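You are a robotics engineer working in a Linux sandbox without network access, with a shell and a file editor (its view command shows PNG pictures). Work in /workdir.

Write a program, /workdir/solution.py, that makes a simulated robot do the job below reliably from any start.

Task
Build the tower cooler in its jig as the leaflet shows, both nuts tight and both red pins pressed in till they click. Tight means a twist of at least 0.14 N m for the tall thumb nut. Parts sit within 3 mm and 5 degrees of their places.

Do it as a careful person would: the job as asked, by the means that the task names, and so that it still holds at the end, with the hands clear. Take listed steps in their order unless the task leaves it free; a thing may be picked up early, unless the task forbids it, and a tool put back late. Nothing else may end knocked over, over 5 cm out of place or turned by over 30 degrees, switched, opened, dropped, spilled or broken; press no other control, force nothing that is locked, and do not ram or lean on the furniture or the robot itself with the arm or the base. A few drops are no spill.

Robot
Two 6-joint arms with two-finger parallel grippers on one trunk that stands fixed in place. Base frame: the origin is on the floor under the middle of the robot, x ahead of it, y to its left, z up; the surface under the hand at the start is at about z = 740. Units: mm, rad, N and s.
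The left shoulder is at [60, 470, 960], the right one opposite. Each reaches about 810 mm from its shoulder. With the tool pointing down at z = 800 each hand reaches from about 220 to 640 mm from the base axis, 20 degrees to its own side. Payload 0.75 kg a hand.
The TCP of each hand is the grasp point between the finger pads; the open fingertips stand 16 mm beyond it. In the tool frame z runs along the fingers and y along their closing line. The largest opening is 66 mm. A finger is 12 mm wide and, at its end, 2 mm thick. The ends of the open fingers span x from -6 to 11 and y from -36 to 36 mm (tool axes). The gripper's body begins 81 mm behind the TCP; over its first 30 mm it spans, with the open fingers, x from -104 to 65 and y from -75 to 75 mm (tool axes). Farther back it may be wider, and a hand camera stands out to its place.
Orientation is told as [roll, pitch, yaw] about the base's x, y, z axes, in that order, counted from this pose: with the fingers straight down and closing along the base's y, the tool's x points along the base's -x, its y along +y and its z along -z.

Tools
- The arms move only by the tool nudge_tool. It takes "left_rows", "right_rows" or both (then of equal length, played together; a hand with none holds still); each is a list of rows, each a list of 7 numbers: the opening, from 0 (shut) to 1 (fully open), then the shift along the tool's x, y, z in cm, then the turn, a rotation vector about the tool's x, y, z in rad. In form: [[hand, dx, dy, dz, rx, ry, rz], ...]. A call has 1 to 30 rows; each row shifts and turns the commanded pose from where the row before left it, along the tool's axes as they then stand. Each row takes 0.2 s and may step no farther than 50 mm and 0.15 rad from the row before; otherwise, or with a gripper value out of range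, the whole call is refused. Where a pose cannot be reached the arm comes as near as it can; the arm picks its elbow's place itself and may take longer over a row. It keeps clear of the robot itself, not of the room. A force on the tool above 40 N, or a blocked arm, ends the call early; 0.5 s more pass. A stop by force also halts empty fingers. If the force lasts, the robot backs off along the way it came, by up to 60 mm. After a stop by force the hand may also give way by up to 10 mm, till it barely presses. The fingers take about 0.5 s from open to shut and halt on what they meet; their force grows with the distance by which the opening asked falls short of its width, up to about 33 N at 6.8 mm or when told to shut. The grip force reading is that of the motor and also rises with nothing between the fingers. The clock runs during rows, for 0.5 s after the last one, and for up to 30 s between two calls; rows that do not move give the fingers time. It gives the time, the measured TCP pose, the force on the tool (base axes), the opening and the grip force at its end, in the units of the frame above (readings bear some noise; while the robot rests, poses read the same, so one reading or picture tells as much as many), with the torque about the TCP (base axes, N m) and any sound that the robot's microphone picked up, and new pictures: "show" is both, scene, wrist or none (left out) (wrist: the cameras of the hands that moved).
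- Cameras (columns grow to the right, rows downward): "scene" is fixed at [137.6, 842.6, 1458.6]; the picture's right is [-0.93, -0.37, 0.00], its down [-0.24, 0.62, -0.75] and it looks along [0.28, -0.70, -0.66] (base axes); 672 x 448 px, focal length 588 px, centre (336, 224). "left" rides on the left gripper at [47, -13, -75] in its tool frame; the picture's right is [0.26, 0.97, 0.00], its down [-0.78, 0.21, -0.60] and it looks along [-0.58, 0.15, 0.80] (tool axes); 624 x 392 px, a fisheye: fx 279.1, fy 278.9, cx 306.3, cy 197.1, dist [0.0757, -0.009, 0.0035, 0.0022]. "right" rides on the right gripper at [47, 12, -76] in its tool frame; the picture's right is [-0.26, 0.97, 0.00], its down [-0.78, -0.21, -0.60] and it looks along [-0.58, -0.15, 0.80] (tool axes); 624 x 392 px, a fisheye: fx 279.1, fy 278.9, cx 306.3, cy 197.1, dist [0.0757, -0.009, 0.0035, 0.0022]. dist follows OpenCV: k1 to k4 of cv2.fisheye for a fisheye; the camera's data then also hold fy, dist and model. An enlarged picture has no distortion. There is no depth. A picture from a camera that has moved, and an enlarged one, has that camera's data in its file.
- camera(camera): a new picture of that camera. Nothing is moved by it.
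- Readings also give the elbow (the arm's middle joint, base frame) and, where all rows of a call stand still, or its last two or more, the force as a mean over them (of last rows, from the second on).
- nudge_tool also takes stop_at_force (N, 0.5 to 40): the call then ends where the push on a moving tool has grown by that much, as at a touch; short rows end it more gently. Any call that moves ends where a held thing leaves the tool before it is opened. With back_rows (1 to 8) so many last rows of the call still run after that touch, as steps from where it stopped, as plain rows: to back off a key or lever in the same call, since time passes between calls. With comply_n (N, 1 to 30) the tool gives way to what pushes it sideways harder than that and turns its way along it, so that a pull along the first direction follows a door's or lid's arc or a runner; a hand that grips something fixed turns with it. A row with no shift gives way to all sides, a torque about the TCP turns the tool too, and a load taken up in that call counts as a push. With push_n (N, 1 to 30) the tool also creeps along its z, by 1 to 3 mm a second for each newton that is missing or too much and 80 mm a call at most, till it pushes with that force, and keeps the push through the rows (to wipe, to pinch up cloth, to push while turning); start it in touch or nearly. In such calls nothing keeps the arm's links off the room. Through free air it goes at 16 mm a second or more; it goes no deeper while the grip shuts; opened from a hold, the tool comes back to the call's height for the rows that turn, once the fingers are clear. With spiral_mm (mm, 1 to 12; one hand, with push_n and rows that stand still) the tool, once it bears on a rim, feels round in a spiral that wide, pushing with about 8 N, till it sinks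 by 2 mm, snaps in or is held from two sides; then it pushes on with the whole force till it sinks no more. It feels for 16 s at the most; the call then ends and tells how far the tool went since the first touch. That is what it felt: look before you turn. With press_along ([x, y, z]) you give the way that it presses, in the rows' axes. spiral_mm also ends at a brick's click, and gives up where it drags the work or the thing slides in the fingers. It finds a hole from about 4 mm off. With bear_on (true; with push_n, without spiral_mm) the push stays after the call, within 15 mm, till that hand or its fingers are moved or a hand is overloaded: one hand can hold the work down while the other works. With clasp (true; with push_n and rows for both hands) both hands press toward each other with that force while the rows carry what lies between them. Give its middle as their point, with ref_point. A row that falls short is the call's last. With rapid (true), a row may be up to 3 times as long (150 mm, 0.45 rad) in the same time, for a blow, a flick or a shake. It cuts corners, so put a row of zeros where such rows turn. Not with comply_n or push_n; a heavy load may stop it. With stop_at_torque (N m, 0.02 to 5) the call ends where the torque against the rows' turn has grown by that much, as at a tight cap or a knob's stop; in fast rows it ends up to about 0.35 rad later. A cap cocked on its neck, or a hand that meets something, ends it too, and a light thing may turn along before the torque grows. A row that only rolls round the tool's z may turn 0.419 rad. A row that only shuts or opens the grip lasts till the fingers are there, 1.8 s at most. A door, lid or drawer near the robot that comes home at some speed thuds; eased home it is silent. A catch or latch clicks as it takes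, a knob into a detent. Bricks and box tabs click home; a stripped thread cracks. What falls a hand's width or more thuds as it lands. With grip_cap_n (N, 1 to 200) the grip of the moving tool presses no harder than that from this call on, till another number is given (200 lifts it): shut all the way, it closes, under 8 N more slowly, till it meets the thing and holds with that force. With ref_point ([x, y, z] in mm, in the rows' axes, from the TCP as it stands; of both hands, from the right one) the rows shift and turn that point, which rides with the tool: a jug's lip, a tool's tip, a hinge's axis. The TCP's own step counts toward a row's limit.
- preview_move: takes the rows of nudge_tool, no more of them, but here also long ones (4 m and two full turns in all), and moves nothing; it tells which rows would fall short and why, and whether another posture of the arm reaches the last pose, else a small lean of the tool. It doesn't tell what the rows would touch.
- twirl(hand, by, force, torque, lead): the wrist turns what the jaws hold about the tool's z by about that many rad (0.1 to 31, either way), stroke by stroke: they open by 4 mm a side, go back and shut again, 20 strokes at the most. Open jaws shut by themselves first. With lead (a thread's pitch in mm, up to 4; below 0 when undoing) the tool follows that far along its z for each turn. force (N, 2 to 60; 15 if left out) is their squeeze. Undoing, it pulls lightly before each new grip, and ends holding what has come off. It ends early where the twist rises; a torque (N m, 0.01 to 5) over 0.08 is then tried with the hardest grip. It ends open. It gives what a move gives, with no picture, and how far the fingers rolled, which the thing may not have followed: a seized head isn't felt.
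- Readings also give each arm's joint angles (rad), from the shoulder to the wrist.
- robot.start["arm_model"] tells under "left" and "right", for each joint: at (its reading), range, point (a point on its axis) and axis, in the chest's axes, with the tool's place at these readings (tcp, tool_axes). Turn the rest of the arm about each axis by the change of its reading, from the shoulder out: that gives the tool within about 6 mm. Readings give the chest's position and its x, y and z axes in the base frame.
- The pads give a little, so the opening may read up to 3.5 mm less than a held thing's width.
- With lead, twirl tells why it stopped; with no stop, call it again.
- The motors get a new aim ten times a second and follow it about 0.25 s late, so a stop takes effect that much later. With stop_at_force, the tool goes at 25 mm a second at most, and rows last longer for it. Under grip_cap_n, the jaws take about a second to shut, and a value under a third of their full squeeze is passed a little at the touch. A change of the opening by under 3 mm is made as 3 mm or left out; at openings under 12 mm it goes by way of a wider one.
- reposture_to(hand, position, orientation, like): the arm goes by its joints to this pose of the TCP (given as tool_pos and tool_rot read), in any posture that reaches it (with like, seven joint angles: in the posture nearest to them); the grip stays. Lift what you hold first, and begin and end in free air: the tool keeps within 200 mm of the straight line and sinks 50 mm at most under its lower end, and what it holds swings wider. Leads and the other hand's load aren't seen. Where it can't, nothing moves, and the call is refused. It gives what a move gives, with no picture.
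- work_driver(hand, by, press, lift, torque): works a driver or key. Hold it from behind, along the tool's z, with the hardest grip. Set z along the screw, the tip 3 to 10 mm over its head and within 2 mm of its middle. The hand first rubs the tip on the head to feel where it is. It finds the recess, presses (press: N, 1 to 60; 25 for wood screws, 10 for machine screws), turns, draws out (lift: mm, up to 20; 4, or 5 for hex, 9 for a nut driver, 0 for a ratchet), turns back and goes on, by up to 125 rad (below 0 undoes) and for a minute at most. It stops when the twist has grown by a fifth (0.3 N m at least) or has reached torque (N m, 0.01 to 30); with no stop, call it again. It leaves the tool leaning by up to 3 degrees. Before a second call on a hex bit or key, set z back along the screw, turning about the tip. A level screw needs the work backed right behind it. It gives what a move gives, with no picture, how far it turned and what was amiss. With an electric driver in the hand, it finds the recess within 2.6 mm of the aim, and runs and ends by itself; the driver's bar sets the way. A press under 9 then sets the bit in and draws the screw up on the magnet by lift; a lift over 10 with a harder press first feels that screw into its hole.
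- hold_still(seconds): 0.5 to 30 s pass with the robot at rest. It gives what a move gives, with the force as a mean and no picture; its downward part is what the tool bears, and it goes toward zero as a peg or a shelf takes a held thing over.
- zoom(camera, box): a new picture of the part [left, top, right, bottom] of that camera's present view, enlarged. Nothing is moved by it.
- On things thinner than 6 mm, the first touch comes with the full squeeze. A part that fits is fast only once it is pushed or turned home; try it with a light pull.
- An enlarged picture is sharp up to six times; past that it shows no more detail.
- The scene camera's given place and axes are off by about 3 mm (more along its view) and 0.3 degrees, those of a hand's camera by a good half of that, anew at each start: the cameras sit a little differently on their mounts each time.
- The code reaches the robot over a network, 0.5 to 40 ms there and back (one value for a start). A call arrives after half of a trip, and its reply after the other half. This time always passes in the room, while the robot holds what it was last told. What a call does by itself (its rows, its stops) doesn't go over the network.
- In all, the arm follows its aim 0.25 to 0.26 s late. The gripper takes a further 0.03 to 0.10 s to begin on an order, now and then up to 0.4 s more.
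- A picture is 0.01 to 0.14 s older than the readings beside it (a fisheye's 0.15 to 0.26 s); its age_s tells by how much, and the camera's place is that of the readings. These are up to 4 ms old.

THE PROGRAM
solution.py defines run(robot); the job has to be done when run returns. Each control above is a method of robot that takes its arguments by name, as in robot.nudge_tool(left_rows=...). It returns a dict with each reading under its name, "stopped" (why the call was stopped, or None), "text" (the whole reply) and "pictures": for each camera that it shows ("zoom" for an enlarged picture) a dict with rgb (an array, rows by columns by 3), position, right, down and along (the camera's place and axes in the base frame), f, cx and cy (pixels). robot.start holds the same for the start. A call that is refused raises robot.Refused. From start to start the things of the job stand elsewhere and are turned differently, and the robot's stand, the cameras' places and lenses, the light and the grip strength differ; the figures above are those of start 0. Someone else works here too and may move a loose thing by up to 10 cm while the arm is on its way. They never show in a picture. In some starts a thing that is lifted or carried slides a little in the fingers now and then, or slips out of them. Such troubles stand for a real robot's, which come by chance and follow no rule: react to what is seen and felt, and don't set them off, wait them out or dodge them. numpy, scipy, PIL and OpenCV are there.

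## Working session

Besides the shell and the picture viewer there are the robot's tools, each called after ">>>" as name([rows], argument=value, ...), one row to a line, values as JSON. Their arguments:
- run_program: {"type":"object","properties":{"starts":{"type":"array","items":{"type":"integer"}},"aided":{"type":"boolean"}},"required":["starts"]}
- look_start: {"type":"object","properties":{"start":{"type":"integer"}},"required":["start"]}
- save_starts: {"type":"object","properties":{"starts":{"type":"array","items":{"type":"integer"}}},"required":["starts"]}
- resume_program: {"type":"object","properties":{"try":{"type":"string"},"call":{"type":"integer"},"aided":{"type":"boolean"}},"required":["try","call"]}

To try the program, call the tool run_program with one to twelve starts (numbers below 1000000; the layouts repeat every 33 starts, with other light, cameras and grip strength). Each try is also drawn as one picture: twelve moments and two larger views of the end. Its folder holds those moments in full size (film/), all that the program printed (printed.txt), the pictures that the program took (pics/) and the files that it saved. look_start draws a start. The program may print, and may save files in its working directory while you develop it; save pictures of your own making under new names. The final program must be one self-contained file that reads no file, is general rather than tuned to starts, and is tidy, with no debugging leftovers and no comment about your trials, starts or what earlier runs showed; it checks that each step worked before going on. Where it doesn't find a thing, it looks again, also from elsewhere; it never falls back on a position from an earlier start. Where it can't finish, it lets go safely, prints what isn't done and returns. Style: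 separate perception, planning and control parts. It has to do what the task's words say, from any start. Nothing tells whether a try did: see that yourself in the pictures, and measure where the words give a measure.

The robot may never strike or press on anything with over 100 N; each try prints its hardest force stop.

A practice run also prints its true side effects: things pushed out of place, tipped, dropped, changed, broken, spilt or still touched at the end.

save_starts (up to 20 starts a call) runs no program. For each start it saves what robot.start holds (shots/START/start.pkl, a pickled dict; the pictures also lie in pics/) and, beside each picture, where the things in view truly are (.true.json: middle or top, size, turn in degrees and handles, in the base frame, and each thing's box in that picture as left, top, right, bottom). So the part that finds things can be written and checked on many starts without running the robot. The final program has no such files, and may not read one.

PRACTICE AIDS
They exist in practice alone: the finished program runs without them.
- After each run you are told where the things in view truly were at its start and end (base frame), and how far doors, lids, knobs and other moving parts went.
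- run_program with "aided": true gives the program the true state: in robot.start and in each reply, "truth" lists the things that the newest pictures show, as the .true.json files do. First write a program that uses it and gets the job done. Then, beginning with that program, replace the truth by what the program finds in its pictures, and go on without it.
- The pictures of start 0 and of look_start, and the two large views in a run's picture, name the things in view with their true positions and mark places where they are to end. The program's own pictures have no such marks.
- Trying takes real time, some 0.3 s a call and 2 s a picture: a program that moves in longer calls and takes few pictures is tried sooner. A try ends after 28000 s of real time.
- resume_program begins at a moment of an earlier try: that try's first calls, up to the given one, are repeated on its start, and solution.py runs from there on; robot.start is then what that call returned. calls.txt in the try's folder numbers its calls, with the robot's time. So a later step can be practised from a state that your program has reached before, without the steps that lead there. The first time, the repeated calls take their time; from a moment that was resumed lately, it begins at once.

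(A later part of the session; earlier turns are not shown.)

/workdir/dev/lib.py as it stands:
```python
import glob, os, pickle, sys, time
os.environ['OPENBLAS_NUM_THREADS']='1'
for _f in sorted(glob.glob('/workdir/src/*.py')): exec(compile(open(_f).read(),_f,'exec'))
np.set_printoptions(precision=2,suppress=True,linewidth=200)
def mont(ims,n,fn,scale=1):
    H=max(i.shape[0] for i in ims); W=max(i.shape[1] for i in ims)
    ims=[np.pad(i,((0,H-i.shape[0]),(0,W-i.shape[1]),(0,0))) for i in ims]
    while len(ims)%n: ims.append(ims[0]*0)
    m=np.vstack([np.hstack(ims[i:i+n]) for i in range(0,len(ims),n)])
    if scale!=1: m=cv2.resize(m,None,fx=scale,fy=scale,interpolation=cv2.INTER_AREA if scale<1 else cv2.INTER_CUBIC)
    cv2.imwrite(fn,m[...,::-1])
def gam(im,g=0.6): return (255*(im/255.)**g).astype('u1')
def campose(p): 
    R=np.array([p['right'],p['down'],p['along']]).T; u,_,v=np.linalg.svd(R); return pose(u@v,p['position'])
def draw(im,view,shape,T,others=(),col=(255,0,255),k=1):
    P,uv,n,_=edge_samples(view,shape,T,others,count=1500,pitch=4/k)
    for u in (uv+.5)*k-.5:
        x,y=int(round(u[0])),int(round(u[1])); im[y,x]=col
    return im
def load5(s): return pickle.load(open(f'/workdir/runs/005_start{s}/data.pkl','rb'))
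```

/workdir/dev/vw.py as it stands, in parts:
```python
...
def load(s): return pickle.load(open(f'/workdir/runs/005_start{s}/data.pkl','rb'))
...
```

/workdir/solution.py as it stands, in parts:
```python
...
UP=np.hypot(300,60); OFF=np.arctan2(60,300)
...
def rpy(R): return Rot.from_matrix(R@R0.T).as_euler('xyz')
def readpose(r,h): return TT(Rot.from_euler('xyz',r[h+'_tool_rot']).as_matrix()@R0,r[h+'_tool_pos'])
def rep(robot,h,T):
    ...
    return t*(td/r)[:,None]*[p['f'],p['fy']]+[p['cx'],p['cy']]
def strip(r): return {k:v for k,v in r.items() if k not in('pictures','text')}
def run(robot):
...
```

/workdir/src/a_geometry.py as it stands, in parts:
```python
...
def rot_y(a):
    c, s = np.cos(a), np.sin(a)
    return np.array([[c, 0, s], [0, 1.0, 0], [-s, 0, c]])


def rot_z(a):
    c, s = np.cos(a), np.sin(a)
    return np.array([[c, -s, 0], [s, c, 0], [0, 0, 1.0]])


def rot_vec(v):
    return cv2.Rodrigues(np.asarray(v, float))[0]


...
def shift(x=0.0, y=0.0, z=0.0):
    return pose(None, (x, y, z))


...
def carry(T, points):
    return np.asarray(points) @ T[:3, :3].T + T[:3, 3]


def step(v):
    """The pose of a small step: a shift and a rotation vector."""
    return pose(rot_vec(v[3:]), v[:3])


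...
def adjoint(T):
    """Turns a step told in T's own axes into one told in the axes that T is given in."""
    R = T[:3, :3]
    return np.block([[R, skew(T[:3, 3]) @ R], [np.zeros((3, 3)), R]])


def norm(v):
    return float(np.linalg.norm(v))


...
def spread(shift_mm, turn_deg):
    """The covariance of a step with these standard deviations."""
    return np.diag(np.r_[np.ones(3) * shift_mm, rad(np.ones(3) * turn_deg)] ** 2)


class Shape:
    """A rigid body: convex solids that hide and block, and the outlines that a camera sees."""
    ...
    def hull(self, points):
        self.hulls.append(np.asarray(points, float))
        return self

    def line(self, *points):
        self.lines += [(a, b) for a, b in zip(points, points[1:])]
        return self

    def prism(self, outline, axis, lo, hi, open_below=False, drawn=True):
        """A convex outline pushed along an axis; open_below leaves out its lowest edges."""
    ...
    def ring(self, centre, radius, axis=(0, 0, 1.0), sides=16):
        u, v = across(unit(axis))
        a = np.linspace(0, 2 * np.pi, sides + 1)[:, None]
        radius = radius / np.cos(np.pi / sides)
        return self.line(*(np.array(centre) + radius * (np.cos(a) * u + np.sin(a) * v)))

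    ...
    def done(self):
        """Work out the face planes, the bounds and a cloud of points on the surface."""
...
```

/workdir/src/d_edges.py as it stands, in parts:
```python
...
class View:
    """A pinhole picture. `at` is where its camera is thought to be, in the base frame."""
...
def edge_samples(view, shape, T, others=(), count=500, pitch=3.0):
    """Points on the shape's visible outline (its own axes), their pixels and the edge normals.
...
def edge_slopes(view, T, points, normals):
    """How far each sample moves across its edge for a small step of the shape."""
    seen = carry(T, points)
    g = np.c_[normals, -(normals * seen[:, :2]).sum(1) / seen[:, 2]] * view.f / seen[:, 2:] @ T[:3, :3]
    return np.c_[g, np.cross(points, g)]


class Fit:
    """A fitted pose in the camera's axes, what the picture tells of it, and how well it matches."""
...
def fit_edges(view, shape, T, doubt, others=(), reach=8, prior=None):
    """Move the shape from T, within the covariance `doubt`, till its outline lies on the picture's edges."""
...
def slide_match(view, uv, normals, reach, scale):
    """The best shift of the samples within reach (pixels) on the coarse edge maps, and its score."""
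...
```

View /workdir/v/a.png

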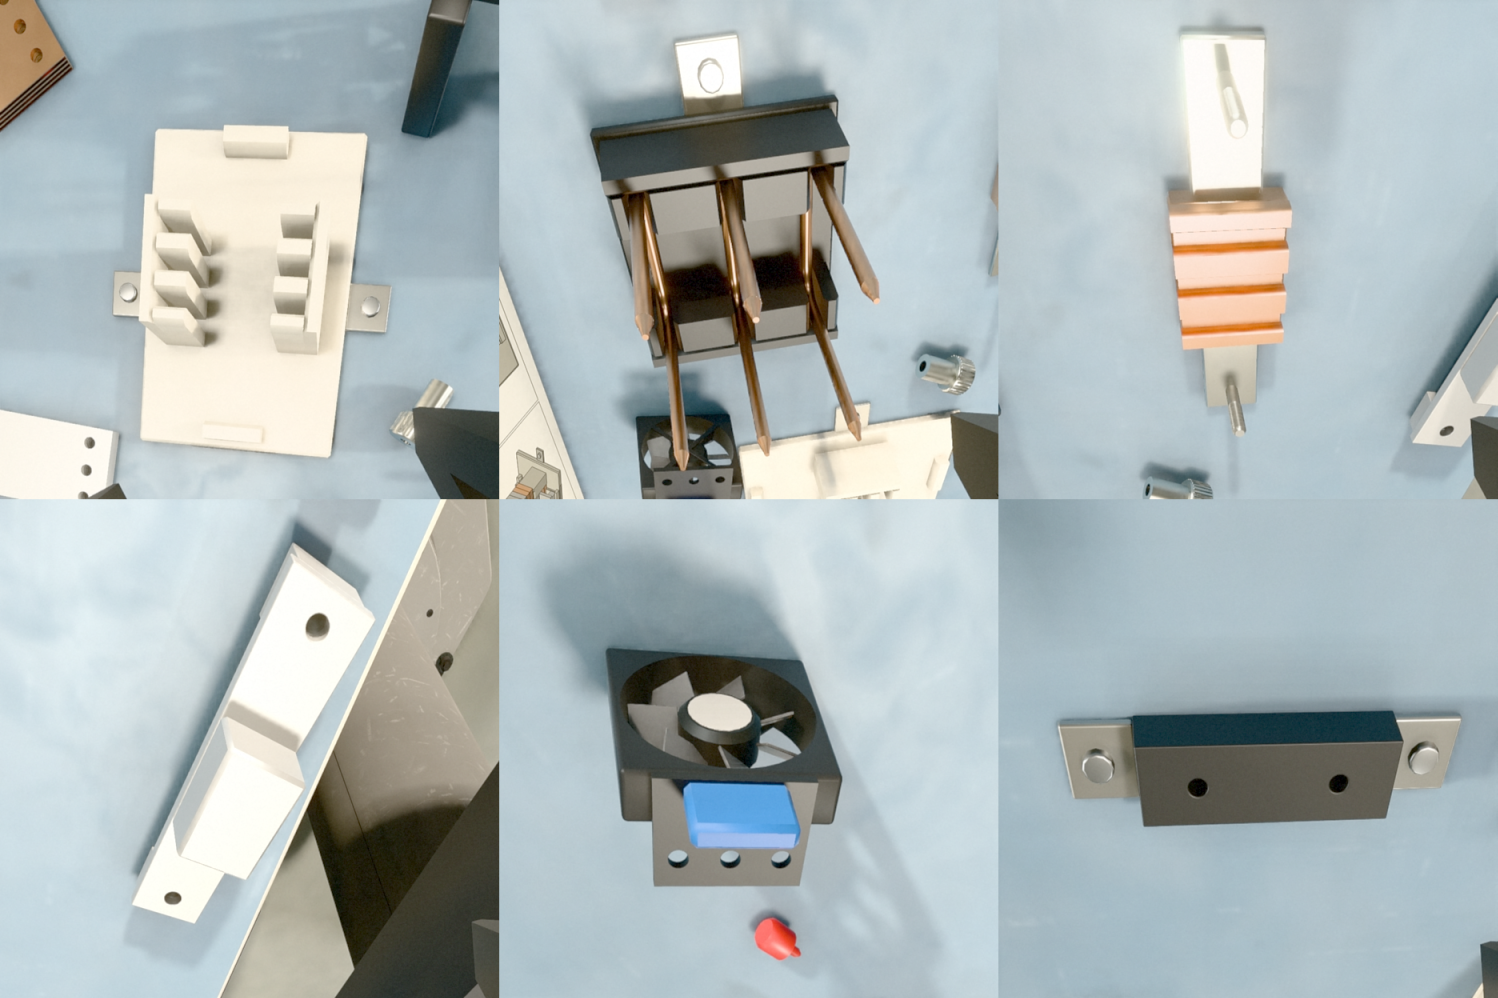

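```bash
cd /workdir && cat > src/b_parts.py <<'E'


# =====================================================================================
# The things of the job: their shapes, where they can be gripped and where they belong
# =====================================================================================

def twice(half):
    return Shape().add(half, pose()).add(half, pose(rot_z(np.pi)))


def comb(shape, slots, half_slot, half_length, y, z, bevel=(0.0, 0.0)):
    """Teeth along x, with slots between them whose mouths are bevelled."""
    sides = [-half_length, *(x + s * half_slot for x in slots for s in (-1, 1)), half_length]
    for a, b in zip(sides[::2], sides[1::2]):
        left = [(a + bevel[0], z[1]), (a, z[1] - bevel[1])] if a > -half_length and bevel[0] else [(a, z[1])]
        right = [(b, z[1] - bevel[1]), (b - bevel[0], z[1])] if b < half_length and bevel[0] else [(b, z[1])]
        shape.prism([(a, z[0]), (b, z[0]), *right, *left], 1, *y)
    return shape


PIPE_PLACES = (-16.0, 0.0, 16.0)
RACK_PLACES = (-37.0, 0.0, 37.0)
LEG, STUD, PEG, PIPE_LENGTH = 32.0, 56.0, 17.0, 109.0
PACK_HEIGHT, JIG_TOP = 9.0, 46.0


def jig_shape():
    half = Shape().prism([(66.2, 5.6), (76.1, 5.6), (76.1, 14.8), (69, 14.8), (66.2, 7.3)], 1, -16, 16)
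    half.prism([(35.5, 5.6), (42.1, 5.6), (42.1, JIG_TOP), (37.1, JIG_TOP), (35.5, 41.6)], 0, -27, 27)
    comb(half, PIPE_PLACES, 3.25, 27, (20.5, 35.5), (5.6, JIG_TOP), (1.7, 2.9))
    return twice(half.box(11.6, (55, 76.7), (0, 1.3), open_below=True)).box(80, 55.1, (0.5, 5.5))


def rack_shape():
    half = comb(Shape().box(46.8, (35.6, 42), (4, 35.7)), RACK_PLACES, 4.0, 46.8, (20.5, 35.6), (4, 35.7))
    return twice(half.box(11.6, (45, 66.7), (0, 1.3), open_below=True)).box(49.8, 45, (0, 4))


def block_shape():
    half = Shape().box(11.6, (38.8, 60.5), (0, 1.3), open_below=True).ring((0, 21.4, 15.5), 3.0)
    return twice(half).box(12.5, 38.8, (0, 15.5))


def leaflet_shape():
    """The origin is the middle of the board's foot; it leans back along x."""
    board = Shape().box((0, 3), 211, (0, 330))
    return Shape().add(board, pose(rot_y(rad(28.5)))).box((0, 200), 211, (0, 3), drawn=False)


def base_shape():
    half = Shape().box((25.3, 66), 11.6, (0, 3.5)).rod((STUD, 0, 3.5), (STUD, 0, 30), 2.75).ring((STUD, 0, 31), 2.1)
    for y in (20, -20):
        half.line((0, y, 0), (25.3, y, 0), (25.3, y, 9.2))
    block = twice(half).box(25.3, 20, (0, 9.2), drawn=False)
    return comb(block, PIPE_PLACES, 3.1, 25.3, (-20, 20), (9.2, 14.2), (1.0, 2.8))


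def pipe_shape():
    bend = [(0, LEG - 11.2 * (1 - np.sin(a)), 14.2 - 11.2 * np.cos(a)) for a in np.linspace(0, np.pi / 2, 4)]
    half, path = Shape(), [(0, 0, 3), *bend, (0, LEG, 101.2)]
    for a, b in zip(path, path[1:]):
        half.rod(a, b, 2.85)
    return twice(half.rod(path[-1], (0, LEG, PIPE_LENGTH), 2.85, 0.8))


def bridge_shape():
    half = Shape().box((46, 66), 11.9, (0, 10.6)).ring((STUD, 0, 15.5), 3.55)
    return twice(half).box(66, 14.8, (10.6, 15.5)).box(20.9, 14, (15.5, 35.7))


def nut_shape():
    shape = Shape().rod((0, 0, 0), (0, 0, 19.3), 6.8).rod((0, 0, 20), (0, 0, 32.3), 10.8)
    for z, radius in ((0, 6.8), (0, 3.2), (20, 10.8), (32.3, 10.8), (33, 3.2)):
        shape.ring((0, 0, z), radius)
    return shape


def plate_shape(height, hole):
    shape = Shape().box(25, 45, (0, height))
    for x, y in itertools.product(PIPE_PLACES, (-LEG, LEG)):
        shape.ring((x, y, height), hole)
    return shape


def cover_shape():
    half = Shape().ring((PEG, 0, 8), 2.85)
    for y in (-15, 15):
        half.rod((PEG, y, 8), (PEG, y, 13), 2.45).rod((PEG, y, 13), (PEG, y, 16), 2.45, 1.0)
    return plate_shape(8.0, 3.55).add(twice(half), pose())


def fan_shape():
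    """The lip points along -x."""
    shape = Shape().box(7.4, 30, (0, 60.3)).box((-25.9, 7.4), 22.3, (60.6, 63.7)).box((0.5, 7.4), 14, (63.7, 81.5))
    for y in (-15.1, 0, 15.1):
        shape.ring((-16.5, y, 63.7), 2.9)
    return shape.ring((-7.4, 0, 30), 28.2, (1, 0, 0), 32).ring((7.4, 0, 30), 28.2, (1, 0, 0), 32)


def pin_shape():
    shape = Shape().rod((0, 0, 0), (0, 0, 4), 1.0, 2.4).rod((0, 0, 4), (0, 0, 11), 2.4).rod((0, 0, 12), (0, 0, 25), 7.5)
    return shape.ring((0, 0, 12), 7.5).ring((0, 0, 25), 7.5)


FINGER_TIP, FULL_OPENING = 16.0, 66.0


def finger_shape():
    """The finger on the tool's +y side, shut."""
    tip = [(x, y, FINGER_TIP) for x in (-5.5, 5.5) for y in (0, 2)]
    root = [(x, y, -44) for x in (-23, 23) for y in (2.5, 21)]
    knuckle = [(x, y, z) for x in (-23, 31) for y in (2.5, 22) for z in (-44, -58)]
    return Shape().hull(tip + root).hull(knuckle).box(20, (2.5, 22), (-72, -58), drawn=False)


def palm_shape():
    """The rest of the gripper: rail, camera, bracket and wrist."""
    shape = Shape().box((-22, 27), 75, (-100, -72)).box((20, 68), 24, (-96, -68)).box((-106, 0), 24, (-150, -98))
    return shape.rod((0, 0, -100), (0, 0, -135), 30).rod((0, 0, -135), (0, 0, -235), 42)


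FINGERS = [finger_shape().done(), Shape().add(finger_shape(), np.diag([1.0, -1, 1, 1])).done()]
PALM = palm_shape().done()
FOREARM = Shape().rod((0, 0, 0), (0, 0, 300), 40).done()


def fingers_at(opening):
    return [(finger, shift(y=side * opening / 2)) for finger, side in zip(FINGERS, (1, -1))]


class Grip:
    """The tool's pose in a part's axes, the width between the pads, and how little it is liked."""

    def __init__(self, T, width, cost):
        self.T, self.width, self.cost = T, width, cost


def grips(spot, closing, width, leans, bite=0.0, cost=0.0, down=(0, 0, -1.0)):
    """Grips that lean by these degrees about the closing line.

    The fingertips end `bite` beyond the spot; without one, their lower corners are level with it."""
    found, closing, down = [], np.array(closing, float), np.array(down, float)
    for lean in rad(np.array(leans, float)):
        z = rot_vec(closing * lean) @ down
        tip = spot + (bite * z if bite else -5.5 * abs(np.sin(lean)) * down)
        for y in (closing, -closing):
            found.append(Grip(pose(np.c_[np.cross(y, z), y, z], tip - FINGER_TIP * z), width, cost))
    return found


class Kind:
    """`turns` counts the turns about z that leave the shape as it was; `rests` are its poses on a table."""

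    def __init__(self, name, shape, count=1, turns=2, rests=(pose(),), holds=()):
        self.name, self.shape, self.count, self.rests, self.grips = name, shape.done(), count, rests, holds
        self.twins = np.array([pose(rot_z(2 * np.pi * k / turns)) for k in range(turns)])
        self.round = turns > 2

    def __repr__(self):
        return self.name


def lying(height, tilt=90.0):
    return pose(rot_y(rad(tilt)), (0, 0, height))


X_LINE, Y_LINE = (1, 0, 0), (0, 1, 0)
LEANS = (0, -7, 7, -14, 14, -21, 21, -28, 28, -35, 35, -42, 42)
PLATE_GRIPS = [g for y in (0, -12, 12) for g in grips((0, y, 1.2), X_LINE, 50, LEANS, cost=abs(y) / 8)]

JIG = Kind("jig", jig_shape())
RACK = Kind("pipe rack", rack_shape())
BLOCK = Kind("pin block", block_shape())
LEAFLET = Kind("leaflet", leaflet_shape(), turns=1)
BASE = Kind("base", base_shape(), holds=[
    g for y in (0, -6, 6, -11, 11) for g in grips((0, y, 5.0), X_LINE, 50.6, LEANS, cost=abs(y) / 8)])
PIPE = Kind("heat pipe", pipe_shape(), 3, holds=grips((0, LEG, 90), Y_LINE, 6, LEANS, bite=10))
BRIDGE = Kind("bridge", bridge_shape(), holds=[
    g for z in (22, 27) for g in grips((0, 0, z), X_LINE, 42, LEANS, cost=(z - 22) / 8)])
NUT = Kind("thumb nut", nut_shape(), 2, 24, (lying(7.0, 79),), grips((0, 0, 26.5), Y_LINE, 22, range(0, 91, 5), bite=5))
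COPPER_PACK = Kind("copper pack", plate_shape(8.4, 3.35), 2, holds=PLATE_GRIPS)
ALUMINIUM_PACK = Kind("aluminium pack", plate_shape(8.4, 3.35), 5, holds=PLATE_GRIPS)
COVER = Kind("cover", cover_shape(), holds=PLATE_GRIPS)
FAN = Kind("fan", fan_shape(), 2, 1, holds=grips((4, 0, 66), X_LINE, 7, LEANS) + grips((4, 0, 66), Y_LINE, 28, LEANS, cost=1))
PIN = Kind("red pin", pin_shape(), 2, 24, (lying(7.5),), grips((0, 0, 19), Y_LINE, 15, range(0, 91, 5), bite=3))
E
cat > src/c_kinematics.py <<'E'


# =====================================================================================
# Kinematics of one arm
# =====================================================================================

POINTING_DOWN = np.diag([-1.0, 1, -1])


def read_pose(reply, hand):
    R = Rotation.from_euler("xyz", reply[hand + "_tool_rot"]).as_matrix() @ POINTING_DOWN
    return pose(R, reply[hand + "_tool_pos"])


def camera_pose(picture):
    u, _, v = np.linalg.svd(np.array([picture["right"], picture["down"], picture["along"]]).T)
    return pose(u @ v, picture["position"])


class Chain:
    """Shoulder, elbow and a spherical wrist, always in the posture with the elbow up."""

    UPPER, CRANK, FORE, HAND = np.hypot(300, 60), np.arctan2(60, 300), 300.0, 200.0
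    REACH = 599.0
    LOW = np.array([-2.9, -1.7, 0.2, -2.7, 0.2, -2.9])
    HIGH = np.array([2.9, 1.2, 2.8, 2.7, 2.08, 2.9])

    def __init__(self, hand):
        self.side = 1 if hand == "right" else -1
        self.shoulder = np.array([60.0, -470.0 * self.side, 960.0])

    def links(self, q):
        """The forearm's frame, the tool's pose, and each joint's axis and a point on it."""
        s = self.side
        swing = rot_z(s * q[0])
        elbow = self.shoulder + swing @ rot_y(q[1]) @ (60.0, 0, 300.0)
        fore = swing @ rot_y(q[1] + q[2])
        wrist = elbow + self.FORE * fore[:, 2]
        rolled = fore @ rot_z(s * q[3])
        R = rolled @ rot_y(q[4]) @ rot_z(s * q[5])
        axes = [s * UP, swing[:, 1], swing[:, 1], s * fore[:, 2], rolled[:, 1], s * R[:, 2]]
        points = [self.shoulder, self.shoulder, elbow, wrist, wrist, wrist]
        return pose(fore, elbow), pose(R, wrist + self.HAND * R[:, 2]), np.array(axes), np.array(points)

    def pose(self, q):
        return self.links(q)[1]

    def slopes(self, q):
        """The tool's step, in its own axes, for a turn of each joint."""
        _, T, axes, points = self.links(q)
        return np.c_[np.cross(axes, T[:3, 3] - points) @ T[:3, :3], axes @ T[:3, :3]].T

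    def span(self, T):
        return np.linalg.norm(T[..., :3, 3] - self.HAND * T[..., :3, 2] - self.shoulder, axis=-1)

    def joints(self, T, reach=605.5):
        """The angles for one pose or an array of them; a wrist beyond the reach is drawn in."""
        x, y, z = np.moveaxis(T[..., :3, 3] - self.HAND * T[..., :3, 2] - self.shoulder, -1, 0)
        d = np.clip(self.span(T), 50, reach)
        swing = np.arctan2(y, x)
        lift = np.arctan2(np.hypot(x, y), z) - self.CRANK - np.arccos(
            (self.UPPER ** 2 + d * d - self.FORE ** 2) / (2 * self.UPPER * d))
        bend = self.CRANK + np.arccos((d * d - self.UPPER ** 2 - self.FORE ** 2) / (2 * self.UPPER * self.FORE))
        ca, sa, cp, sp = np.cos(swing), np.sin(swing), np.cos(lift + bend), np.sin(lift + bend)
        fore = np.stack([ca * cp, sa * cp, -sp, -sa, ca, 0 * ca, ca * sp, sa * sp, cp], -1)
        M = fore.reshape(*fore.shape[:-1], 3, 3) @ T[..., :3, :3]
        return np.stack([self.side * swing, lift, bend, self.side * np.arctan2(M[..., 1, 2], M[..., 0, 2]),
                         np.arccos(np.clip(M[..., 2, 2], -1, 1)),
                         self.side * np.arctan2(M[..., 2, 1], -M[..., 2, 0])], -1)

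    def strain(self, T):
        """How awkward the posture is: 0 when easy, infinite out of reach."""
        q, spare = self.joints(T), self.REACH - self.span(T)
        room = np.minimum(q - self.LOW, self.HIGH - q)
        cost = (np.maximum(1 - room / 0.3, 0) ** 2).sum(-1) * 2 + np.maximum(1 - spare / 30, 0) ** 2 * 2
        return np.where((room.min(-1) > 0) & (spare > 0), cost + 0.25 * q[..., 3] ** 2, np.inf)
E
cat > src/e_world.py <<'E'


# =====================================================================================
# Perception: a Kalman filter over the arms' errors and the things' poses
# =====================================================================================

class Angles:
    """Errors of the six joints' readings."""

    def __init__(self):
        self.value = np.zeros(6)

    def correct(self, change):
        self.value = self.value + change


class Frame:
    def __init__(self, T):
        self.T = T

    def correct(self, change):
        self.T = self.T @ step(change)


class Thing(Frame):
    """Its pose is told in the base frame, or in that of its parent: a hand or a fixture."""

    def __init__(self, kind, T):
        super().__init__(T)
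        self.kind, self.shape, self.parent = kind, kind.shape, None

    def where(self):
        return self.T if self.parent is None else self.parent.where() @ self.T

    def middle(self):
        return carry(self.where(), self.shape.middle)


class Hand:
    """What is known of one hand: its readings, their errors, its camera's mount and its load."""

    OFFSET = np.diag(rad([0.5, 0.5, 0.5, 3.0, 3.0, 3.0]) ** 2)
    SLOP = np.diag(rad([0.06, 0.06, 0.08, 0.25, 0.25, 0.25]) ** 2)
    MOUNT = spread(1.5, 0.2)

    def __init__(self, name, start):
        self.name, self.chain, self.lens = name, Chain(name), start["pictures"][name]
        self.given_mount = inv(read_pose(start, name)) @ camera_pose(self.lens)
        self.offset, self.slop, self.mount = Angles(), Angles(), Frame(self.given_mount)
        self.read(start)
        self.slop_at, self.load = self.reading, None

    def read(self, reply):
        self.reading = self.chain.joints(read_pose(reply, self.name))
        self.width = reply[self.name + "_width"]

    def error(self):
        return self.offset.value + self.slop.value

    def joints(self):
        return self.reading + self.error()

    def where(self):
        return self.chain.pose(self.joints())


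def on_table(T, shift_mm, turn_deg, loose=0.15):
    """The covariance of a thing at T that may slide and turn on the table."""
    axes = np.kron(np.eye(2), T[:3, :3].T)
    return axes @ np.diag(np.r_[shift_mm, shift_mm, loose, rad([loose, loose, turn_deg])] ** 2) @ axes.T


class World:
    """All that is known of the scene, with one covariance for all of it."""

    MISFIT = spread(0.2, 0.2)

    def __init__(self, start):
        self.unknowns, self.P, self.things = [], np.zeros((0, 0)), []
        self.hands = [Hand(name, start) for name in ("left", "right")]
        for hand in self.hands:
            for unknown, doubt in ((hand.offset, hand.OFFSET), (hand.slop, hand.SLOP), (hand.mount, hand.MOUNT)):
                self.renew(unknown, doubt)

    def renew(self, unknown, doubt):
        """Forget what ties the unknown to all others, and give it this covariance."""
        if unknown not in self.unknowns:
            unknown.slot = slice(len(self.P), len(self.P) + 6)
            self.unknowns.append(unknown)
            self.P = np.pad(self.P, (0, 6))
        self.P[unknown.slot] = self.P[:, unknown.slot] = 0
        self.loosen(unknown, doubt)

    def loosen(self, unknown, doubt):
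        self.P[unknown.slot, unknown.slot] += doubt

    def put(self, thing, T, doubt, parent=None):
        if thing not in self.things:
            self.things.append(thing)
        for hand in self.hands:
            hand.load = thing if hand is parent else None if hand.load is thing else hand.load
        thing.T, thing.parent = T, parent
        self.renew(thing, doubt)
        return thing

    def forget(self, thing):
        self.put(thing, thing.where(), np.zeros((6, 6)))
        self.things.remove(thing)

    def all(self, kind):
        return [thing for thing in self.things if thing.kind is kind]

    def moved(self, hand, reading):
        """The part of a hand's error that hangs on its posture fades as the arm moves."""
        keep = np.exp(-np.abs(reading - hand.slop_at).max() / 0.8)
        slot, hand.slop_at = hand.slop.slot, reading
        hand.slop.value = hand.slop.value * keep
        self.P[slot] *= keep
        self.P[:, slot] *= keep
        self.loosen(hand.slop, (1 - keep ** 2) * hand.SLOP)

    def update(self, model, seen, gain):
        """Take in a pose. `model` gives its expected value and slopes; `gain` is what it tells."""
        total = np.zeros(len(self.P))
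        for _ in range(3):
            expected, H = model()
            S = H @ self.P @ H.T + self.MISFIT
            K = np.linalg.solve(S, H @ self.P).T
            change = K @ (gap(expected, seen) + H @ total) - total
            for unknown in self.unknowns:
                if change[unknown.slot].any():
                    unknown.correct(change[unknown.slot])
            total += change
        self.P -= K @ (S - np.linalg.inv(gain + np.linalg.inv(S))) @ K.T
        self.P = (self.P + self.P.T) / 2

    def aim_view(self, view):
        """Bring the view's camera pose up to date."""
        self.moved(view.hand, view.reading)
        view.at = view.hand.chain.pose(view.reading + view.hand.error()) @ view.hand.mount.T

    def expect(self, view, thing):
        """The thing's pose in the view's axes, and its slopes over the unknowns."""
        hand, H = view.hand, np.zeros((6, len(self.P)))
        H[:, thing.slot] = np.eye(6)
        self.aim_view(view)
        if thing.parent is hand:
            T = inv(hand.mount.T) @ thing.T
        else:
            T = inv(view.at) @ thing.where()
            slopes = -adjoint(inv(hand.mount.T @ T)) @ hand.chain.slopes(view.reading + hand.error())
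            H[:, hand.offset.slot] = H[:, hand.slop.slot] = slopes
            if thing.parent is not None:
                H[:, thing.parent.slot] = adjoint(inv(thing.T))
        H[:, hand.mount.slot] = -adjoint(inv(T))
        return T, H

    def in_front(self, view, shape, T, apart=()):
        """The things that may hide part of the shape, in the view's axes."""
        middle, found = carry(T, shape.middle), []
        for thing in self.things:
            if thing in apart or (isinstance(thing.parent, Hand) and thing.parent is not view.hand):
                continue
            U = inv(view.hand.mount.T) @ thing.T if thing.parent is view.hand else inv(view.at) @ thing.where()
            other = carry(U, thing.shape.middle)
            along = np.clip(other @ middle / (middle @ middle), 0, 1)
            if norm(other - along * middle) < thing.shape.radius + along * shape.radius:
                found.append((thing.shape, U, 0.5 if thing.parent is view.hand else -0.3))
        return found

    def match(self, view, thing, shape=None, apart=()):
        """Fit the thing to the view within what the filter allows; nothing is taken in."""
        shape = shape or thing.shape
        T, H = self.expect(view, thing)
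        doubt = H @ self.P @ H.T + self.MISFIT
        return seek(view, shape, T, doubt, self.in_front(view, shape, T, (thing, *apart)))

    def accept(self, view, thing, fit):
        self.update(lambda: self.expect(view, thing), fit.T, fit.info)

    def observe(self, view, thing, least=0.35, **how):
        """Fit the thing, and take the fit in if it matches well enough."""
        fit = self.match(view, thing, **how)
        if fit.score >= least:
            self.accept(view, thing, fit)
        return fit
E
cat >> src/d_edges.py <<'E'


def seek(view, shape, T, doubt, others=()):
    """Find the shape anywhere within the covariance about T: coarsely first, if that is wide."""
    points, uv, normals, _ = edge_samples(view, shape, T, others, 200)
    if len(points) < 12:
        return Fit(T)
    J = edge_slopes(view, T, points, normals)
    reach = min(3 * np.sqrt(np.percentile(np.einsum("ij,jk,ik->i", J, doubt, J), 90)), 200)
    start = T
    if reach > 8:
        slide, _ = slide_match(view, uv, normals, reach, 2 if reach < 30 else 4)
        weight = 20 / len(points)
        start = T @ step(np.linalg.solve(weight * J.T @ J + np.linalg.inv(doubt), weight * J.T @ (normals @ slide)))
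    return fit_edges(view, shape, start, doubt, others, min(reach, 12), T)
E
cat > src/g_arm.py <<'E'


# =====================================================================================
# Control: moving one arm and taking its pictures
# =====================================================================================

class Arm:
    """Drives one hand by rows. `aim` is the commanded pose, which the soft joints trail."""

    def __init__(self, robot, world, hand):
        self.robot, self.world, self.hand, self.chain, self.name = robot, world, hand, hand.chain, hand.name
        self.aim, self.opening, self.reply = hand.chain.pose(hand.reading), FULL_OPENING, robot.start

    def take(self, reply):
        self.reply = reply
        for hand in self.world.hands:
            hand.read(reply)
        self.world.moved(self.hand, self.hand.reading)
        return reply

    def reposture(self, reading):
        """Go by the joints to these readings, which also makes the commanded pose known."""
        self.aim = self.chain.pose(reading)
        turn = Rotation.from_matrix(self.aim[:3, :3] @ POINTING_DOWN).as_euler("xyz")
        return self.take(self.robot.reposture_to(hand=self.name, position=self.aim[:3, 3].tolist(),
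                                                 orientation=turn.tolist(), like=np.insert(reading, 2, 0).tolist()))

    def send(self, aims, **options):
        """One row for each commanded pose, in as many calls as it takes."""
        for first in range(0, len(aims), 30):
            rows = []
            for T in aims[first:first + 30]:
                change, self.aim = gap(self.aim, T), T
                rows.append([self.opening / FULL_OPENING, *(change[:3] / 10).tolist(), *change[3:].tolist()])
            self.take(self.robot.nudge_tool(**{self.name + "_rows": rows}, **options))
            if self.reply["stopped"]:
                break
        return self.reply

    def look(self, point, radius):
        """An enlarged picture of what lies within the radius of the point."""
        hand, lens = self.hand, self.hand.lens
        seen = carry(inv(hand.where() @ hand.mount.T), point)
        depth = max(seen[2], 0.4 * norm(seen))
        half = float(np.clip(radius * norm(seen) / depth ** 2, 0.17, 0.9))
        rays = np.clip(seen[:2] / depth, half - 2, 2 - half) + half * np.array([[-1, 0], [1, 0], [0, -0.3], [0, 0.3]])
        K = np.array([[lens["f"], 0, lens["cx"]], [0, lens["fy"], lens["cy"]], [0, 0, 1.0]])
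        uv = cv2.fisheye.distortPoints(rays[None], K, np.array(lens["dist"], float))[0]
        height, width = lens["rgb"].shape[:2]
        top = float(np.clip(uv[2, 1], 0, height - 12))
        box = [max(uv[0, 0], 0.0), top, min(uv[1, 0], width), np.clip(uv[3, 1], top + 12, height)]
        picture = self.robot.zoom(camera=self.name, box=[float(v) for v in box])["pictures"]["zoom"]
        view = View(picture, None)
        view.hand, view.reading = hand, self.chain.joints(camera_pose(picture) @ inv(hand.given_mount))
        view.screens = [(shape, inv(hand.mount.T) @ T, 2.0) for shape, T in fingers_at(hand.width)]
        hand.reading = view.reading
        self.world.aim_view(view)
        return view
E
cat > dev/build.py <<'E'
"""build.py [driver.py]: concatenate src/*.py (and a dev driver) into solution.py"""
import glob, sys
text = ''.join(open(f).read() for f in sorted(glob.glob('/workdir/src/*.py')))
for f in sys.argv[1:]: text += '\n\n' + open('/workdir/dev/' + f).read()
compile(text, 'solution.py', 'exec')
open('/workdir/solution.py', 'w').write(text)
print(len(text.splitlines()), 'lines')
E
cat > dev/x_survey.py <<'E'
import pickle, time
def run(robot):
    world=World(robot.start); arms=[Arm(robot,world,h) for h in world.hands]
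    rng=np.random.default_rng(int(robot.start['left_tool_pos'][0]*10))
    LOG=[]; V=[]
    def park(a): return a.chain.joints(pose(rot_z(-1.0*a.chain.side*-1*-1)@POINTING_DOWN,(250,-a.chain.side*560,1050)))
    def log(a,tag): LOG.append((a.name,tag,a.reply['t'],a.chain.joints(a.aim),a.hand.reading,a.reply[a.name+'_force'],a.reply[a.name+'_torque']))
    def go(a,q,rest=1):
        q0=a.chain.joints(a.aim); n=1
        while True:
            Ts=[a.chain.pose(q0+(q-q0)*t) for t in np.linspace(0,1,n+1)]
            g=[gap(A,B) for A,B in zip(Ts,Ts[1:])]
            if max(norm(v[:3]) for v in g)<46 and max(norm(v[3:]) for v in g)<.14: break
            n+=1
        a.send(Ts[1:]+Ts[-1:]*rest)
        if a.reply['stopped']: print(a.reply['stopped'])
    def keep(tag,v): V.append((tag,v.hand.name,v.reading,v.hand.width,dict(rgb=v.rgb,f=v.f,cx=v.centre[0]+.5,cy=v.centre[1]+.5)))
    def view_pose(a,P,dist,steep=0):
        best=None; m=a.hand.mount.T[:3,3]; d=np.array([-np.sin(rad(12)),0,np.cos(rad(12))])
        for yaw in rad(np.arange(0,360,15)):
            for tilt in rad([-35,-25,-12,0,12,25]):
                R=rot_z(yaw)@POINTING_DOWN@rot_y(tilt); T=pose(R,P-R@(m+dist*d))
                c=a.chain.strain(T)+(np.arccos(-(R@d)[2])/.3)**2+.3*np.abs(a.chain.joints(T)-a.hand.reading).max()
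                if steep: c+=3*np.cos(yaw-steep)
                if T[0,3]>660: c+=100
                if best is None or c<best[0]: best=c,T
        return best[1]
    for a in arms: a.reposture(park(a))
    ry_=[t for t in robot.start['truth'] if t['name']=='u-shaped heat pipe'][1]['centre']
    jig=np.array([ry_[0]-68,ry_[1]+200,755.])
    for a in arms:
        s=-a.chain.side
        for x,y in ((340,480),(600,480),(600,170),(340,170)):
            P=np.array([x,s*y,TABLE]); go(a,a.chain.joints(view_pose(a,P,390))); log(a,'big'); keep('survey',a.look(P,240))
        for k in (1,3.1,5.2):
            go(a,a.chain.joints(view_pose(a,jig,280,k))); log(a,'big'); keep('jig',a.look(jig,130))
        q=a.chain.joints(pose(rot_z(rng.uniform(-1,1))@POINTING_DOWN,(420,s*rng.uniform(60,300),930)))
        go(a,q); log(a,'big')
        d=np.zeros(6)
        for k in range(24):
            d=rng.normal(0,1,6)*rad([.4,.4,.6,.8,.8,1.2])*rng.choice([.3,1,2]) if k%4!=3 else 0*d
            q=q+d; go(a,q,0); log(a,'small')
            if k==11: a.take(robot.hold_still(seconds=3)); log(a,'hold')
        a.reposture(q); log(a,'rep')
        a.reposture(q+.02); log(a,'rep')
        go(a,park(a)); log(a,'big')
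    S={k:v for k,v in robot.start.items()}
    pickle.dump((S,V,LOG),open('data.pkl','wb'))
E
cd dev && cat > t1.py <<'E'
from lib import *
S,P,D=load5(0); S['pictures']=P
w=World(S)
for h in w.hands: print(h.reading,S[h.name+'_joint angles'],h.where()[:3,3])
h=w.hands[0]; q=h.reading+.2; J=h.chain.slopes(q)
print(np.array([gap(h.chain.pose(q),h.chain.pose(q+1e-5*e))/1e-5 for e in np.eye(6)]).T-J)
print(h.chain.strain(np.array([h.where()]*3)))
E
time python3 t1.py && python3 build.py x_survey.py
```

```text
[ 0.89  0.22  1.35 -0.    1.58  0.89] [0.892, 0.225, 0.0, 1.351, 0.0, 1.58, 0.89] [ 324.9  141.3 1037.9]
[ 0.91  0.31  1.39 -0.    1.45  0.91] [0.908, 0.309, 0.0, 1.393, 0.0, 1.452, 0.906] [ 332.7 -121.2  988.9]
[[ 0.  0.  0.  0. -0.  0.]
 [ 0.  0.  0.  0. -0.  0.]
 [ 0.  0. -0. -0. -0.  0.]
 [-0. -0. -0. -0. -0. -0.]
 [-0.  0.  0.  0.  0.  0.]
 [ 0. -0. -0. -0. -0. -0.]]
[0. 0. 0.]
948 lines
real	0m0.995s
user	0m0.582s
sys	0m0.257s
```

>>> run_program(starts=[1,3,5,8,16,17], aided=true)

```text
start 1: the program ran to its end; ended at 106 s after 89 calls; force stops 0; side effects: none; picture: runs/006_start1/film.png
truly, at the start (base frame, mm): grooved base middle [289.0, -195.0, 755.0], turned -3.0 degrees; u-shaped heat pipe middle [493.0, -300.0, 799.0], turned -90.0 degrees; u-shaped heat pipe middle [531.0, -300.0, 799.0], turned -90.0 degrees; u-shaped heat pipe middle [567.0, -300.0, 799.0], turned -90.0 degrees; clamp bridge middle [315.0, -365.0, 758.0], turned 145.0 degrees; copper fin pack middle [438.0, 250.0, 744.0], turned -63.0 degrees; copper fin pack middle [349.0, 41.0, 744.0], turned 127.0 degrees; aluminium fin pack middle [321.0, 248.0, 744.0], turned 11.0 degrees; aluminium fin pack middle [650.0, 197.0, 744.0], turned 143.0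 degrees; aluminium fin pack middle [583.0, 29.0, 744.0], turned 38.0 degrees; aluminium fin pack middle [480.0, 78.0, 744.0], turned 78.0 degrees; aluminium fin pack middle [617.0, -100.0, 744.0], turned 99.0 degrees; top cover middle [593.0, 351.0, 748.0], turned -63.0 degrees; clip-on fan middle [466.0, -579.0, 781.0], turned 67.0 degrees; clip-on fan middle [695.0, -503.0, 781.0], turned -107.0 degrees; tall thumb nut middle [403.0, -221.0, 751.0], turned -96.0 degrees
truly, at the end (base frame, mm): grooved base middle [289.0, -195.0, 755.0], turned -3.0 degrees; u-shaped heat pipe middle [493.0, -300.0, 799.0], turned -90.0 degrees; u-shaped heat pipe middle [531.0, -300.0, 799.0], turned -90.0 degrees; u-shaped heat pipe middle [567.0, -300.0, 799.0], turned -90.0 degrees; clamp bridge middle [315.0, -365.0, 758.0], turned 145.0 degrees; copper fin pack middle [438.0, 250.0, 744.0], turned -63.0 degrees; copper fin pack middle [349.0, 41.0, 744.0], turned 127.0 degrees; aluminium fin pack middle [321.0, 248.0, 744.0], turned 11.0 degrees; aluminium fin pack middle [650.0, 197.0, 744.0], turned 143.0 degrees; aluminium fin pack middle [583.0, 29.0, 744.0], turned 38.0 degrees; aluminium fin pack middle [480.0, 78.0, 744.0], turned 78.0 degrees; aluminium fin pack middle [617.0, -100.0, 744.0], turned 99.0 degrees; top cover middle [593.0, 351.0, 748.0], turned -63.0 degrees; clip-on fan middle [466.0, -579.0, 781.0], turned 67.0 degrees; clip-on fan middle [695.0, -503.0, 781.0], turned -107.0 degrees; tall thumb nut middle [403.0, -221.0, 751.0], turned -96.0 degrees

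start 3: the program ran to its end; ended at 108 s after 89 calls; force stops 0; side effects: none; picture: runs/006_start3/film.png
truly, at the start (base frame, mm): grooved base middle [270.0, -287.0, 755.0], turned -168.0 degrees; u-shaped heat pipe middle [443.0, -100.0, 799.0], turned -90.0 degrees; u-shaped heat pipe middle [481.0, -100.0, 799.0], turned -90.0 degrees; u-shaped heat pipe middle [517.0, -100.0, 799.0], turned -90.0 degrees; clamp bridge middle [285.0, -149.0, 758.0], turned -76.0 degrees; copper fin pack middle [440.0, 494.0, 744.0], turned -79.0 degrees; copper fin pack middle [245.0, 302.0, 744.0], turned -105.0 degrees; aluminium fin pack middle [304.0, 423.0, 744.0], turned -85.0 degrees; aluminium fin pack middle [412.0, 344.0, 744.0], turned -125.0 degrees; aluminium fin pack middle [531.0, 493.0, 744.0], turned -62.0 degrees; aluminium fin pack middle [483.0, 235.0, 744.0], turned -1.0 degrees; aluminium fin pack middle [263.0, 177.0, 744.0], turned 118.0 degrees; top cover middle [650.0, 309.0, 748.0], turned -166.0 degrees; clip-on fan middle [570.0, -186.0, 781.0], turned -29.0 degrees; clip-on fan middle [251.0, 36.0, 781.0], turned -76.0 degrees; tall thumb nut middle [312.0, 40.0, 751.0], turned -119.0 degrees
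truly, at the end (base frame, mm): grooved base middle [270.0, -287.0, 755.0], turned -168.0 degrees; u-shaped heat pipe middle [443.0, -100.0, 799.0], turned -90.0 degrees; u-shaped heat pipe middle [481.0, -100.0, 799.0], turned -90.0 degrees; u-shaped heat pipe middle [517.0, -100.0, 799.0], turned -90.0 degrees; clamp bridge middle [285.0, -149.0, 758.0], turned -76.0 degrees; copper fin pack middle [440.0, 494.0, 744.0], turned -79.0 degrees; copper fin pack middle [245.0, 302.0, 744.0], turned -105.0 degrees; aluminium fin pack middle [304.0, 423.0, 744.0], turned -85.0 degrees; aluminium fin pack middle [412.0, 344.0, 744.0], turned -125.0 degrees; aluminium fin pack middle [531.0, 493.0, 744.0], turned -62.0 degrees; aluminium fin pack middle [483.0, 235.0, 744.0], turned -1.0 degrees; aluminium fin pack middle [263.0, 177.0, 744.0], turned 118.0 degrees; top cover middle [650.0, 309.0, 748.0], turned -166.0 degrees; clip-on fan middle [570.0, -186.0, 781.0], turned -29.0 degrees; clip-on fan middle [251.0, 36.0, 781.0], turned -76.0 degrees; tall thumb nut middle [312.0, 40.0, 751.0], turned -119.0 degrees

start 5: the program ran to its end; ended at 107 s after 89 calls; force stops 0; side effects: none; picture: runs/006_start5/film.png
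truly, at the start (base frame, mm): grooved base middle [349.0, -86.0, 755.0], turned 50.0 degrees; u-shaped heat pipe middle [493.0, -200.0, 799.0], turned -90.0 degrees; u-shaped heat pipe middle [531.0, -200.0, 799.0], turned -90.0 degrees; u-shaped heat pipe middle [567.0, -200.0, 799.0], turned -90.0 degrees; clamp bridge middle [312.0, -321.0, 758.0], turned 6.0 degrees; copper fin pack middle [598.0, 189.0, 744.0], turned 24.0 degrees; copper fin pack middle [480.0, 232.0, 744.0], turned -128.0 degrees; aluminium fin pack middle [335.0, 430.0, 744.0], turned 130.0 degrees; aluminium fin pack middle [321.0, 63.0, 744.0], turned -88.0 degrees; aluminium fin pack middle [483.0, 366.0, 744.0], turned -55.0 degrees; aluminium fin pack middle [670.0, 343.0, 744.0], turned -61.0 degrees; aluminium fin pack middle [614.0, -21.0, 744.0], turned 138.0 degrees; top cover middle [425.0, 132.0, 748.0], turned 171.0 degrees; clip-on fan middle [487.0, -115.0, 781.0], turned -112.0 degrees; clip-on fan middle [606.0, -384.0, 781.0], turned 136.0 degrees; tall thumb nut middle [504.0, -521.0, 751.0], turned -137.0 degrees
truly, at the end (base frame, mm): grooved base middle [349.0, -86.0, 755.0], turned 50.0 degrees; u-shaped heat pipe middle [493.0, -200.0, 799.0], turned -90.0 degrees; u-shaped heat pipe middle [531.0, -200.0, 799.0], turned -90.0 degrees; u-shaped heat pipe middle [567.0, -200.0, 799.0], turned -90.0 degrees; clamp bridge middle [312.0, -321.0, 758.0], turned 6.0 degrees; copper fin pack middle [598.0, 189.0, 744.0], turned 24.0 degrees; copper fin pack middle [480.0, 232.0, 744.0], turned -128.0 degrees; aluminium fin pack middle [335.0, 430.0, 744.0], turned 130.0 degrees; aluminium fin pack middle [321.0, 63.0, 744.0], turned -88.0 degrees; aluminium fin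 pack middle [483.0, 366.0, 744.0], turned -55.0 degrees; aluminium fin pack middle [670.0, 343.0, 744.0], turned -61.0 degrees; aluminium fin pack middle [614.0, -21.0, 744.0], turned 138.0 degrees; top cover middle [425.0, 132.0, 748.0], turned 171.0 degrees; clip-on fan middle [487.0, -115.0, 781.0], turned -112.0 degrees; clip-on fan middle [606.0, -384.0, 781.0], turned 136.0 degrees; tall thumb nut middle [504.0, -521.0, 751.0], turned -137.0 degrees

start 8: the program ran to its end; ended at 99 s after 88 calls; force stops 0; side effects: none; picture: runs/006_start8/film.png
truly, at the start (base frame, mm): grooved base middle [428.0, -306.0, 755.0], turned 55.0 degrees; u-shaped heat pipe middle [543.0, -350.0, 799.0], turned -90.0 degrees; u-shaped heat pipe middle [581.0, -350.0, 799.0], turned -90.0 degrees; u-shaped heat pipe middle [617.0, -350.0, 799.0], turned -90.0 degrees; clamp bridge middle [322.0, -191.0, 758.0], turned -180.0 degrees; copper fin pack middle [677.0, -117.0, 744.0], turned -87.0 degrees; copper fin pack middle [356.0, -52.0, 744.0], turned -73.0 degrees; aluminium fin pack middle [318.0, 155.0, 744.0], turned 96.0 degrees; aluminium fin pack middle [457.0, 278.0, 744.0], turned 32.0 degrees; aluminium fin pack middle [410.0, 147.0, 744.0], turned -75.0 degrees; aluminium fin pack middle [509.0, 143.0, 744.0], turned 82.0 degrees; aluminium fin pack middle [543.0, 11.0, 744.0], turned 91.0 degrees; top cover middle [625.0, 110.0, 748.0], turned 101.0 degrees; clip-on fan middle [385.0, -416.0, 781.0], turned 3.0 degrees; clip-on fan middle [396.0, -598.0, 781.0], turned 47.0 degrees; tall thumb nut middle [475.0, -29.0, 751.0], turned -126.0 degrees
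truly, at the end (base frame, mm): grooved base middle [428.0, -306.0, 755.0], turned 55.0 degrees; u-shaped heat pipe middle [543.0, -350.0, 799.0], turned -90.0 degrees; u-shaped heat pipe middle [581.0, -350.0, 799.0], turned -90.0 degrees; u-shaped heat pipe middle [617.0, -350.0, 799.0], turned -90.0 degrees; clamp bridge middle [322.0, -191.0, 758.0], turned -180.0 degrees; copper fin pack middle [677.0, -117.0, 744.0], turned -87.0 degrees; copper fin pack middle [356.0, -52.0, 744.0], turned -73.0 degrees; aluminium fin pack middle [318.0, 155.0, 744.0], turned 96.0 degrees; aluminium fin pack middle [457.0, 278.0, 744.0], turned 32.0 degrees; aluminium fin pack middle [410.0, 147.0, 744.0], turned -75.0 degrees; aluminium fin pack middle [509.0, 143.0, 744.0], turned 82.0 degrees; aluminium fin pack middle [543.0, 11.0, 744.0], turned 91.0 degrees; top cover middle [625.0, 110.0, 748.0], turned 101.0 degrees; clip-on fan middle [385.0, -416.0, 781.0], turned 3.0 degrees; clip-on fan middle [396.0, -598.0, 781.0], turned 47.0 degrees; tall thumb nut middle [475.0, -29.0, 751.0], turned -126.0 degrees

start 16: the program ran to its end; ended at 109 s after 90 calls; force stops 0; side effects: none; picture: runs/006_start16/film.png
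truly, at the start (base frame, mm): grooved base middle [377.0, -148.0, 755.0], turned -25.0 degrees; u-shaped heat pipe middle [543.0, -200.0, 799.0], turned -90.0 degrees; u-shaped heat pipe middle [581.0, -200.0, 799.0], turned -90.0 degrees; u-shaped heat pipe middle [617.0, -200.0, 799.0], turned -90.0 degrees; clamp bridge middle [406.0, 19.0, 758.0], turned -3.0 degrees; copper fin pack middle [596.0, 316.0, 744.0], turned 86.0 degrees; copper fin pack middle [341.0, 206.0, 744.0], turned -164.0 degrees; aluminium fin pack middle [342.0, 52.0, 744.0], turned 96.0 degrees; aluminium fin pack middle [620.0, 120.0, 744.0], turned 105.0 degrees; aluminium fin pack middle [699.0, 381.0, 744.0], turned 161.0 degrees; aluminium fin pack middle [528.0, 192.0, 744.0], turned -94.0 degrees; aluminium fin pack middle [443.0, 191.0, 744.0], turned 74.0 degrees; top cover middle [407.0, 360.0, 748.0], turned -179.0 degrees; clip-on fan middle [459.0, -280.0, 781.0], turned 115.0 degrees; clip-on fan middle [475.0, -376.0, 781.0], turned -47.0 degrees; tall thumb nut middle [361.0, -511.0, 751.0], turned -17.0 degrees
truly, at the end (base frame, mm): grooved base middle [377.0, -148.0, 755.0], turned -25.0 degrees; u-shaped heat pipe middle [543.0, -200.0, 799.0], turned -90.0 degrees; u-shaped heat pipe middle [581.0, -200.0, 799.0], turned -90.0 degrees; u-shaped heat pipe middle [617.0, -200.0, 799.0], turned -90.0 degrees; clamp bridge middle [406.0, 19.0, 758.0], turned -3.0 degrees; copper fin pack middle [596.0, 316.0, 744.0], turned 86.0 degrees; copper fin pack middle [341.0, 206.0, 744.0], turned -164.0 degrees; aluminium fin pack middle [342.0, 52.0, 744.0], turned 96.0 degrees; aluminium fin pack middle [620.0, 120.0, 744.0], turned 105.0 degrees; aluminium fin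 pack middle [699.0, 381.0, 744.0], turned 161.0 degrees; aluminium fin pack middle [528.0, 192.0, 744.0], turned -94.0 degrees; aluminium fin pack middle [443.0, 191.0, 744.0], turned 74.0 degrees; top cover middle [407.0, 360.0, 748.0], turned -179.0 degrees; clip-on fan middle [459.0, -280.0, 781.0], turned 115.0 degrees; clip-on fan middle [475.0, -376.0, 781.0], turned -47.0 degrees; tall thumb nut middle [361.0, -511.0, 751.0], turned -17.0 degrees

start 17: the program ran to its end; ended at 98 s after 88 calls; force stops 0; side effects: none; picture: runs/006_start17/film.png
truly, at the start (base frame, mm): grooved base middle [448.0, -198.0, 755.0], turned 113.0 degrees; u-shaped heat pipe middle [493.0, -50.0, 799.0], turned -90.0 degrees; u-shaped heat pipe middle [531.0, -50.0, 799.0], turned -90.0 degrees; u-shaped heat pipe middle [567.0, -50.0, 799.0], turned -90.0 degrees; clamp bridge middle [329.0, 4.0, 758.0], turned -46.0 degrees; copper fin pack middle [485.0, 414.0, 744.0], turned 59.0 degrees; copper fin pack middle [315.0, 299.0, 744.0], turned 176.0 degrees; aluminium fin pack middle [367.0, 577.0, 744.0], turned -59.0 degrees; aluminium fin pack middle [300.0, 118.0, 744.0], turned -165.0 degrees; aluminium fin pack middle [340.0, 438.0, 744.0], turned 96.0 degrees; aluminium fin pack middle [720.0, 407.0, 744.0], turned 37.0 degrees; aluminium fin pack middle [617.0, 206.0, 744.0], turned -137.0 degrees; top cover middle [463.0, 304.0, 748.0], turned 156.0 degrees; clip-on fan middle [412.0, -94.0, 781.0], turned 2.0 degrees; clip-on fan middle [402.0, -357.0, 781.0], turned -130.0 degrees; tall thumb nut middle [322.0, -335.0, 751.0], turned 82.0 degrees
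truly, at the end (base frame, mm): grooved base middle [448.0, -198.0, 755.0], turned 113.0 degrees; u-shaped heat pipe middle [493.0, -50.0, 799.0], turned -90.0 degrees; u-shaped heat pipe middle [531.0, -50.0, 799.0], turned -90.0 degrees; u-shaped heat pipe middle [567.0, -50.0, 799.0], turned -90.0 degrees; clamp bridge middle [329.0, 4.0, 758.0], turned -46.0 degrees; copper fin pack middle [485.0, 414.0, 744.0], turned 59.0 degrees; copper fin pack middle [315.0, 299.0, 744.0], turned 176.0 degrees; aluminium fin pack middle [367.0, 577.0, 744.0], turned -59.0 degrees; aluminium fin pack middle [300.0, 118.0, 744.0], turned -165.0 degrees; aluminium fin pack middle [340.0, 438.0, 744.0], turned 96.0 degrees; aluminium fin pack middle [720.0, 407.0, 744.0], turned 37.0 degrees; aluminium fin pack middle [617.0, 206.0, 744.0], turned -137.0 degrees; top cover middle [463.0, 304.0, 748.0], turned 156.0 degrees; clip-on fan middle [412.0, -94.0, 781.0], turned 2.0 degrees; clip-on fan middle [402.0, -357.0, 781.0], turned -130.0 degrees; tall thumb nut middle [322.0, -335.0, 751.0], turned 82.0 degrees
```

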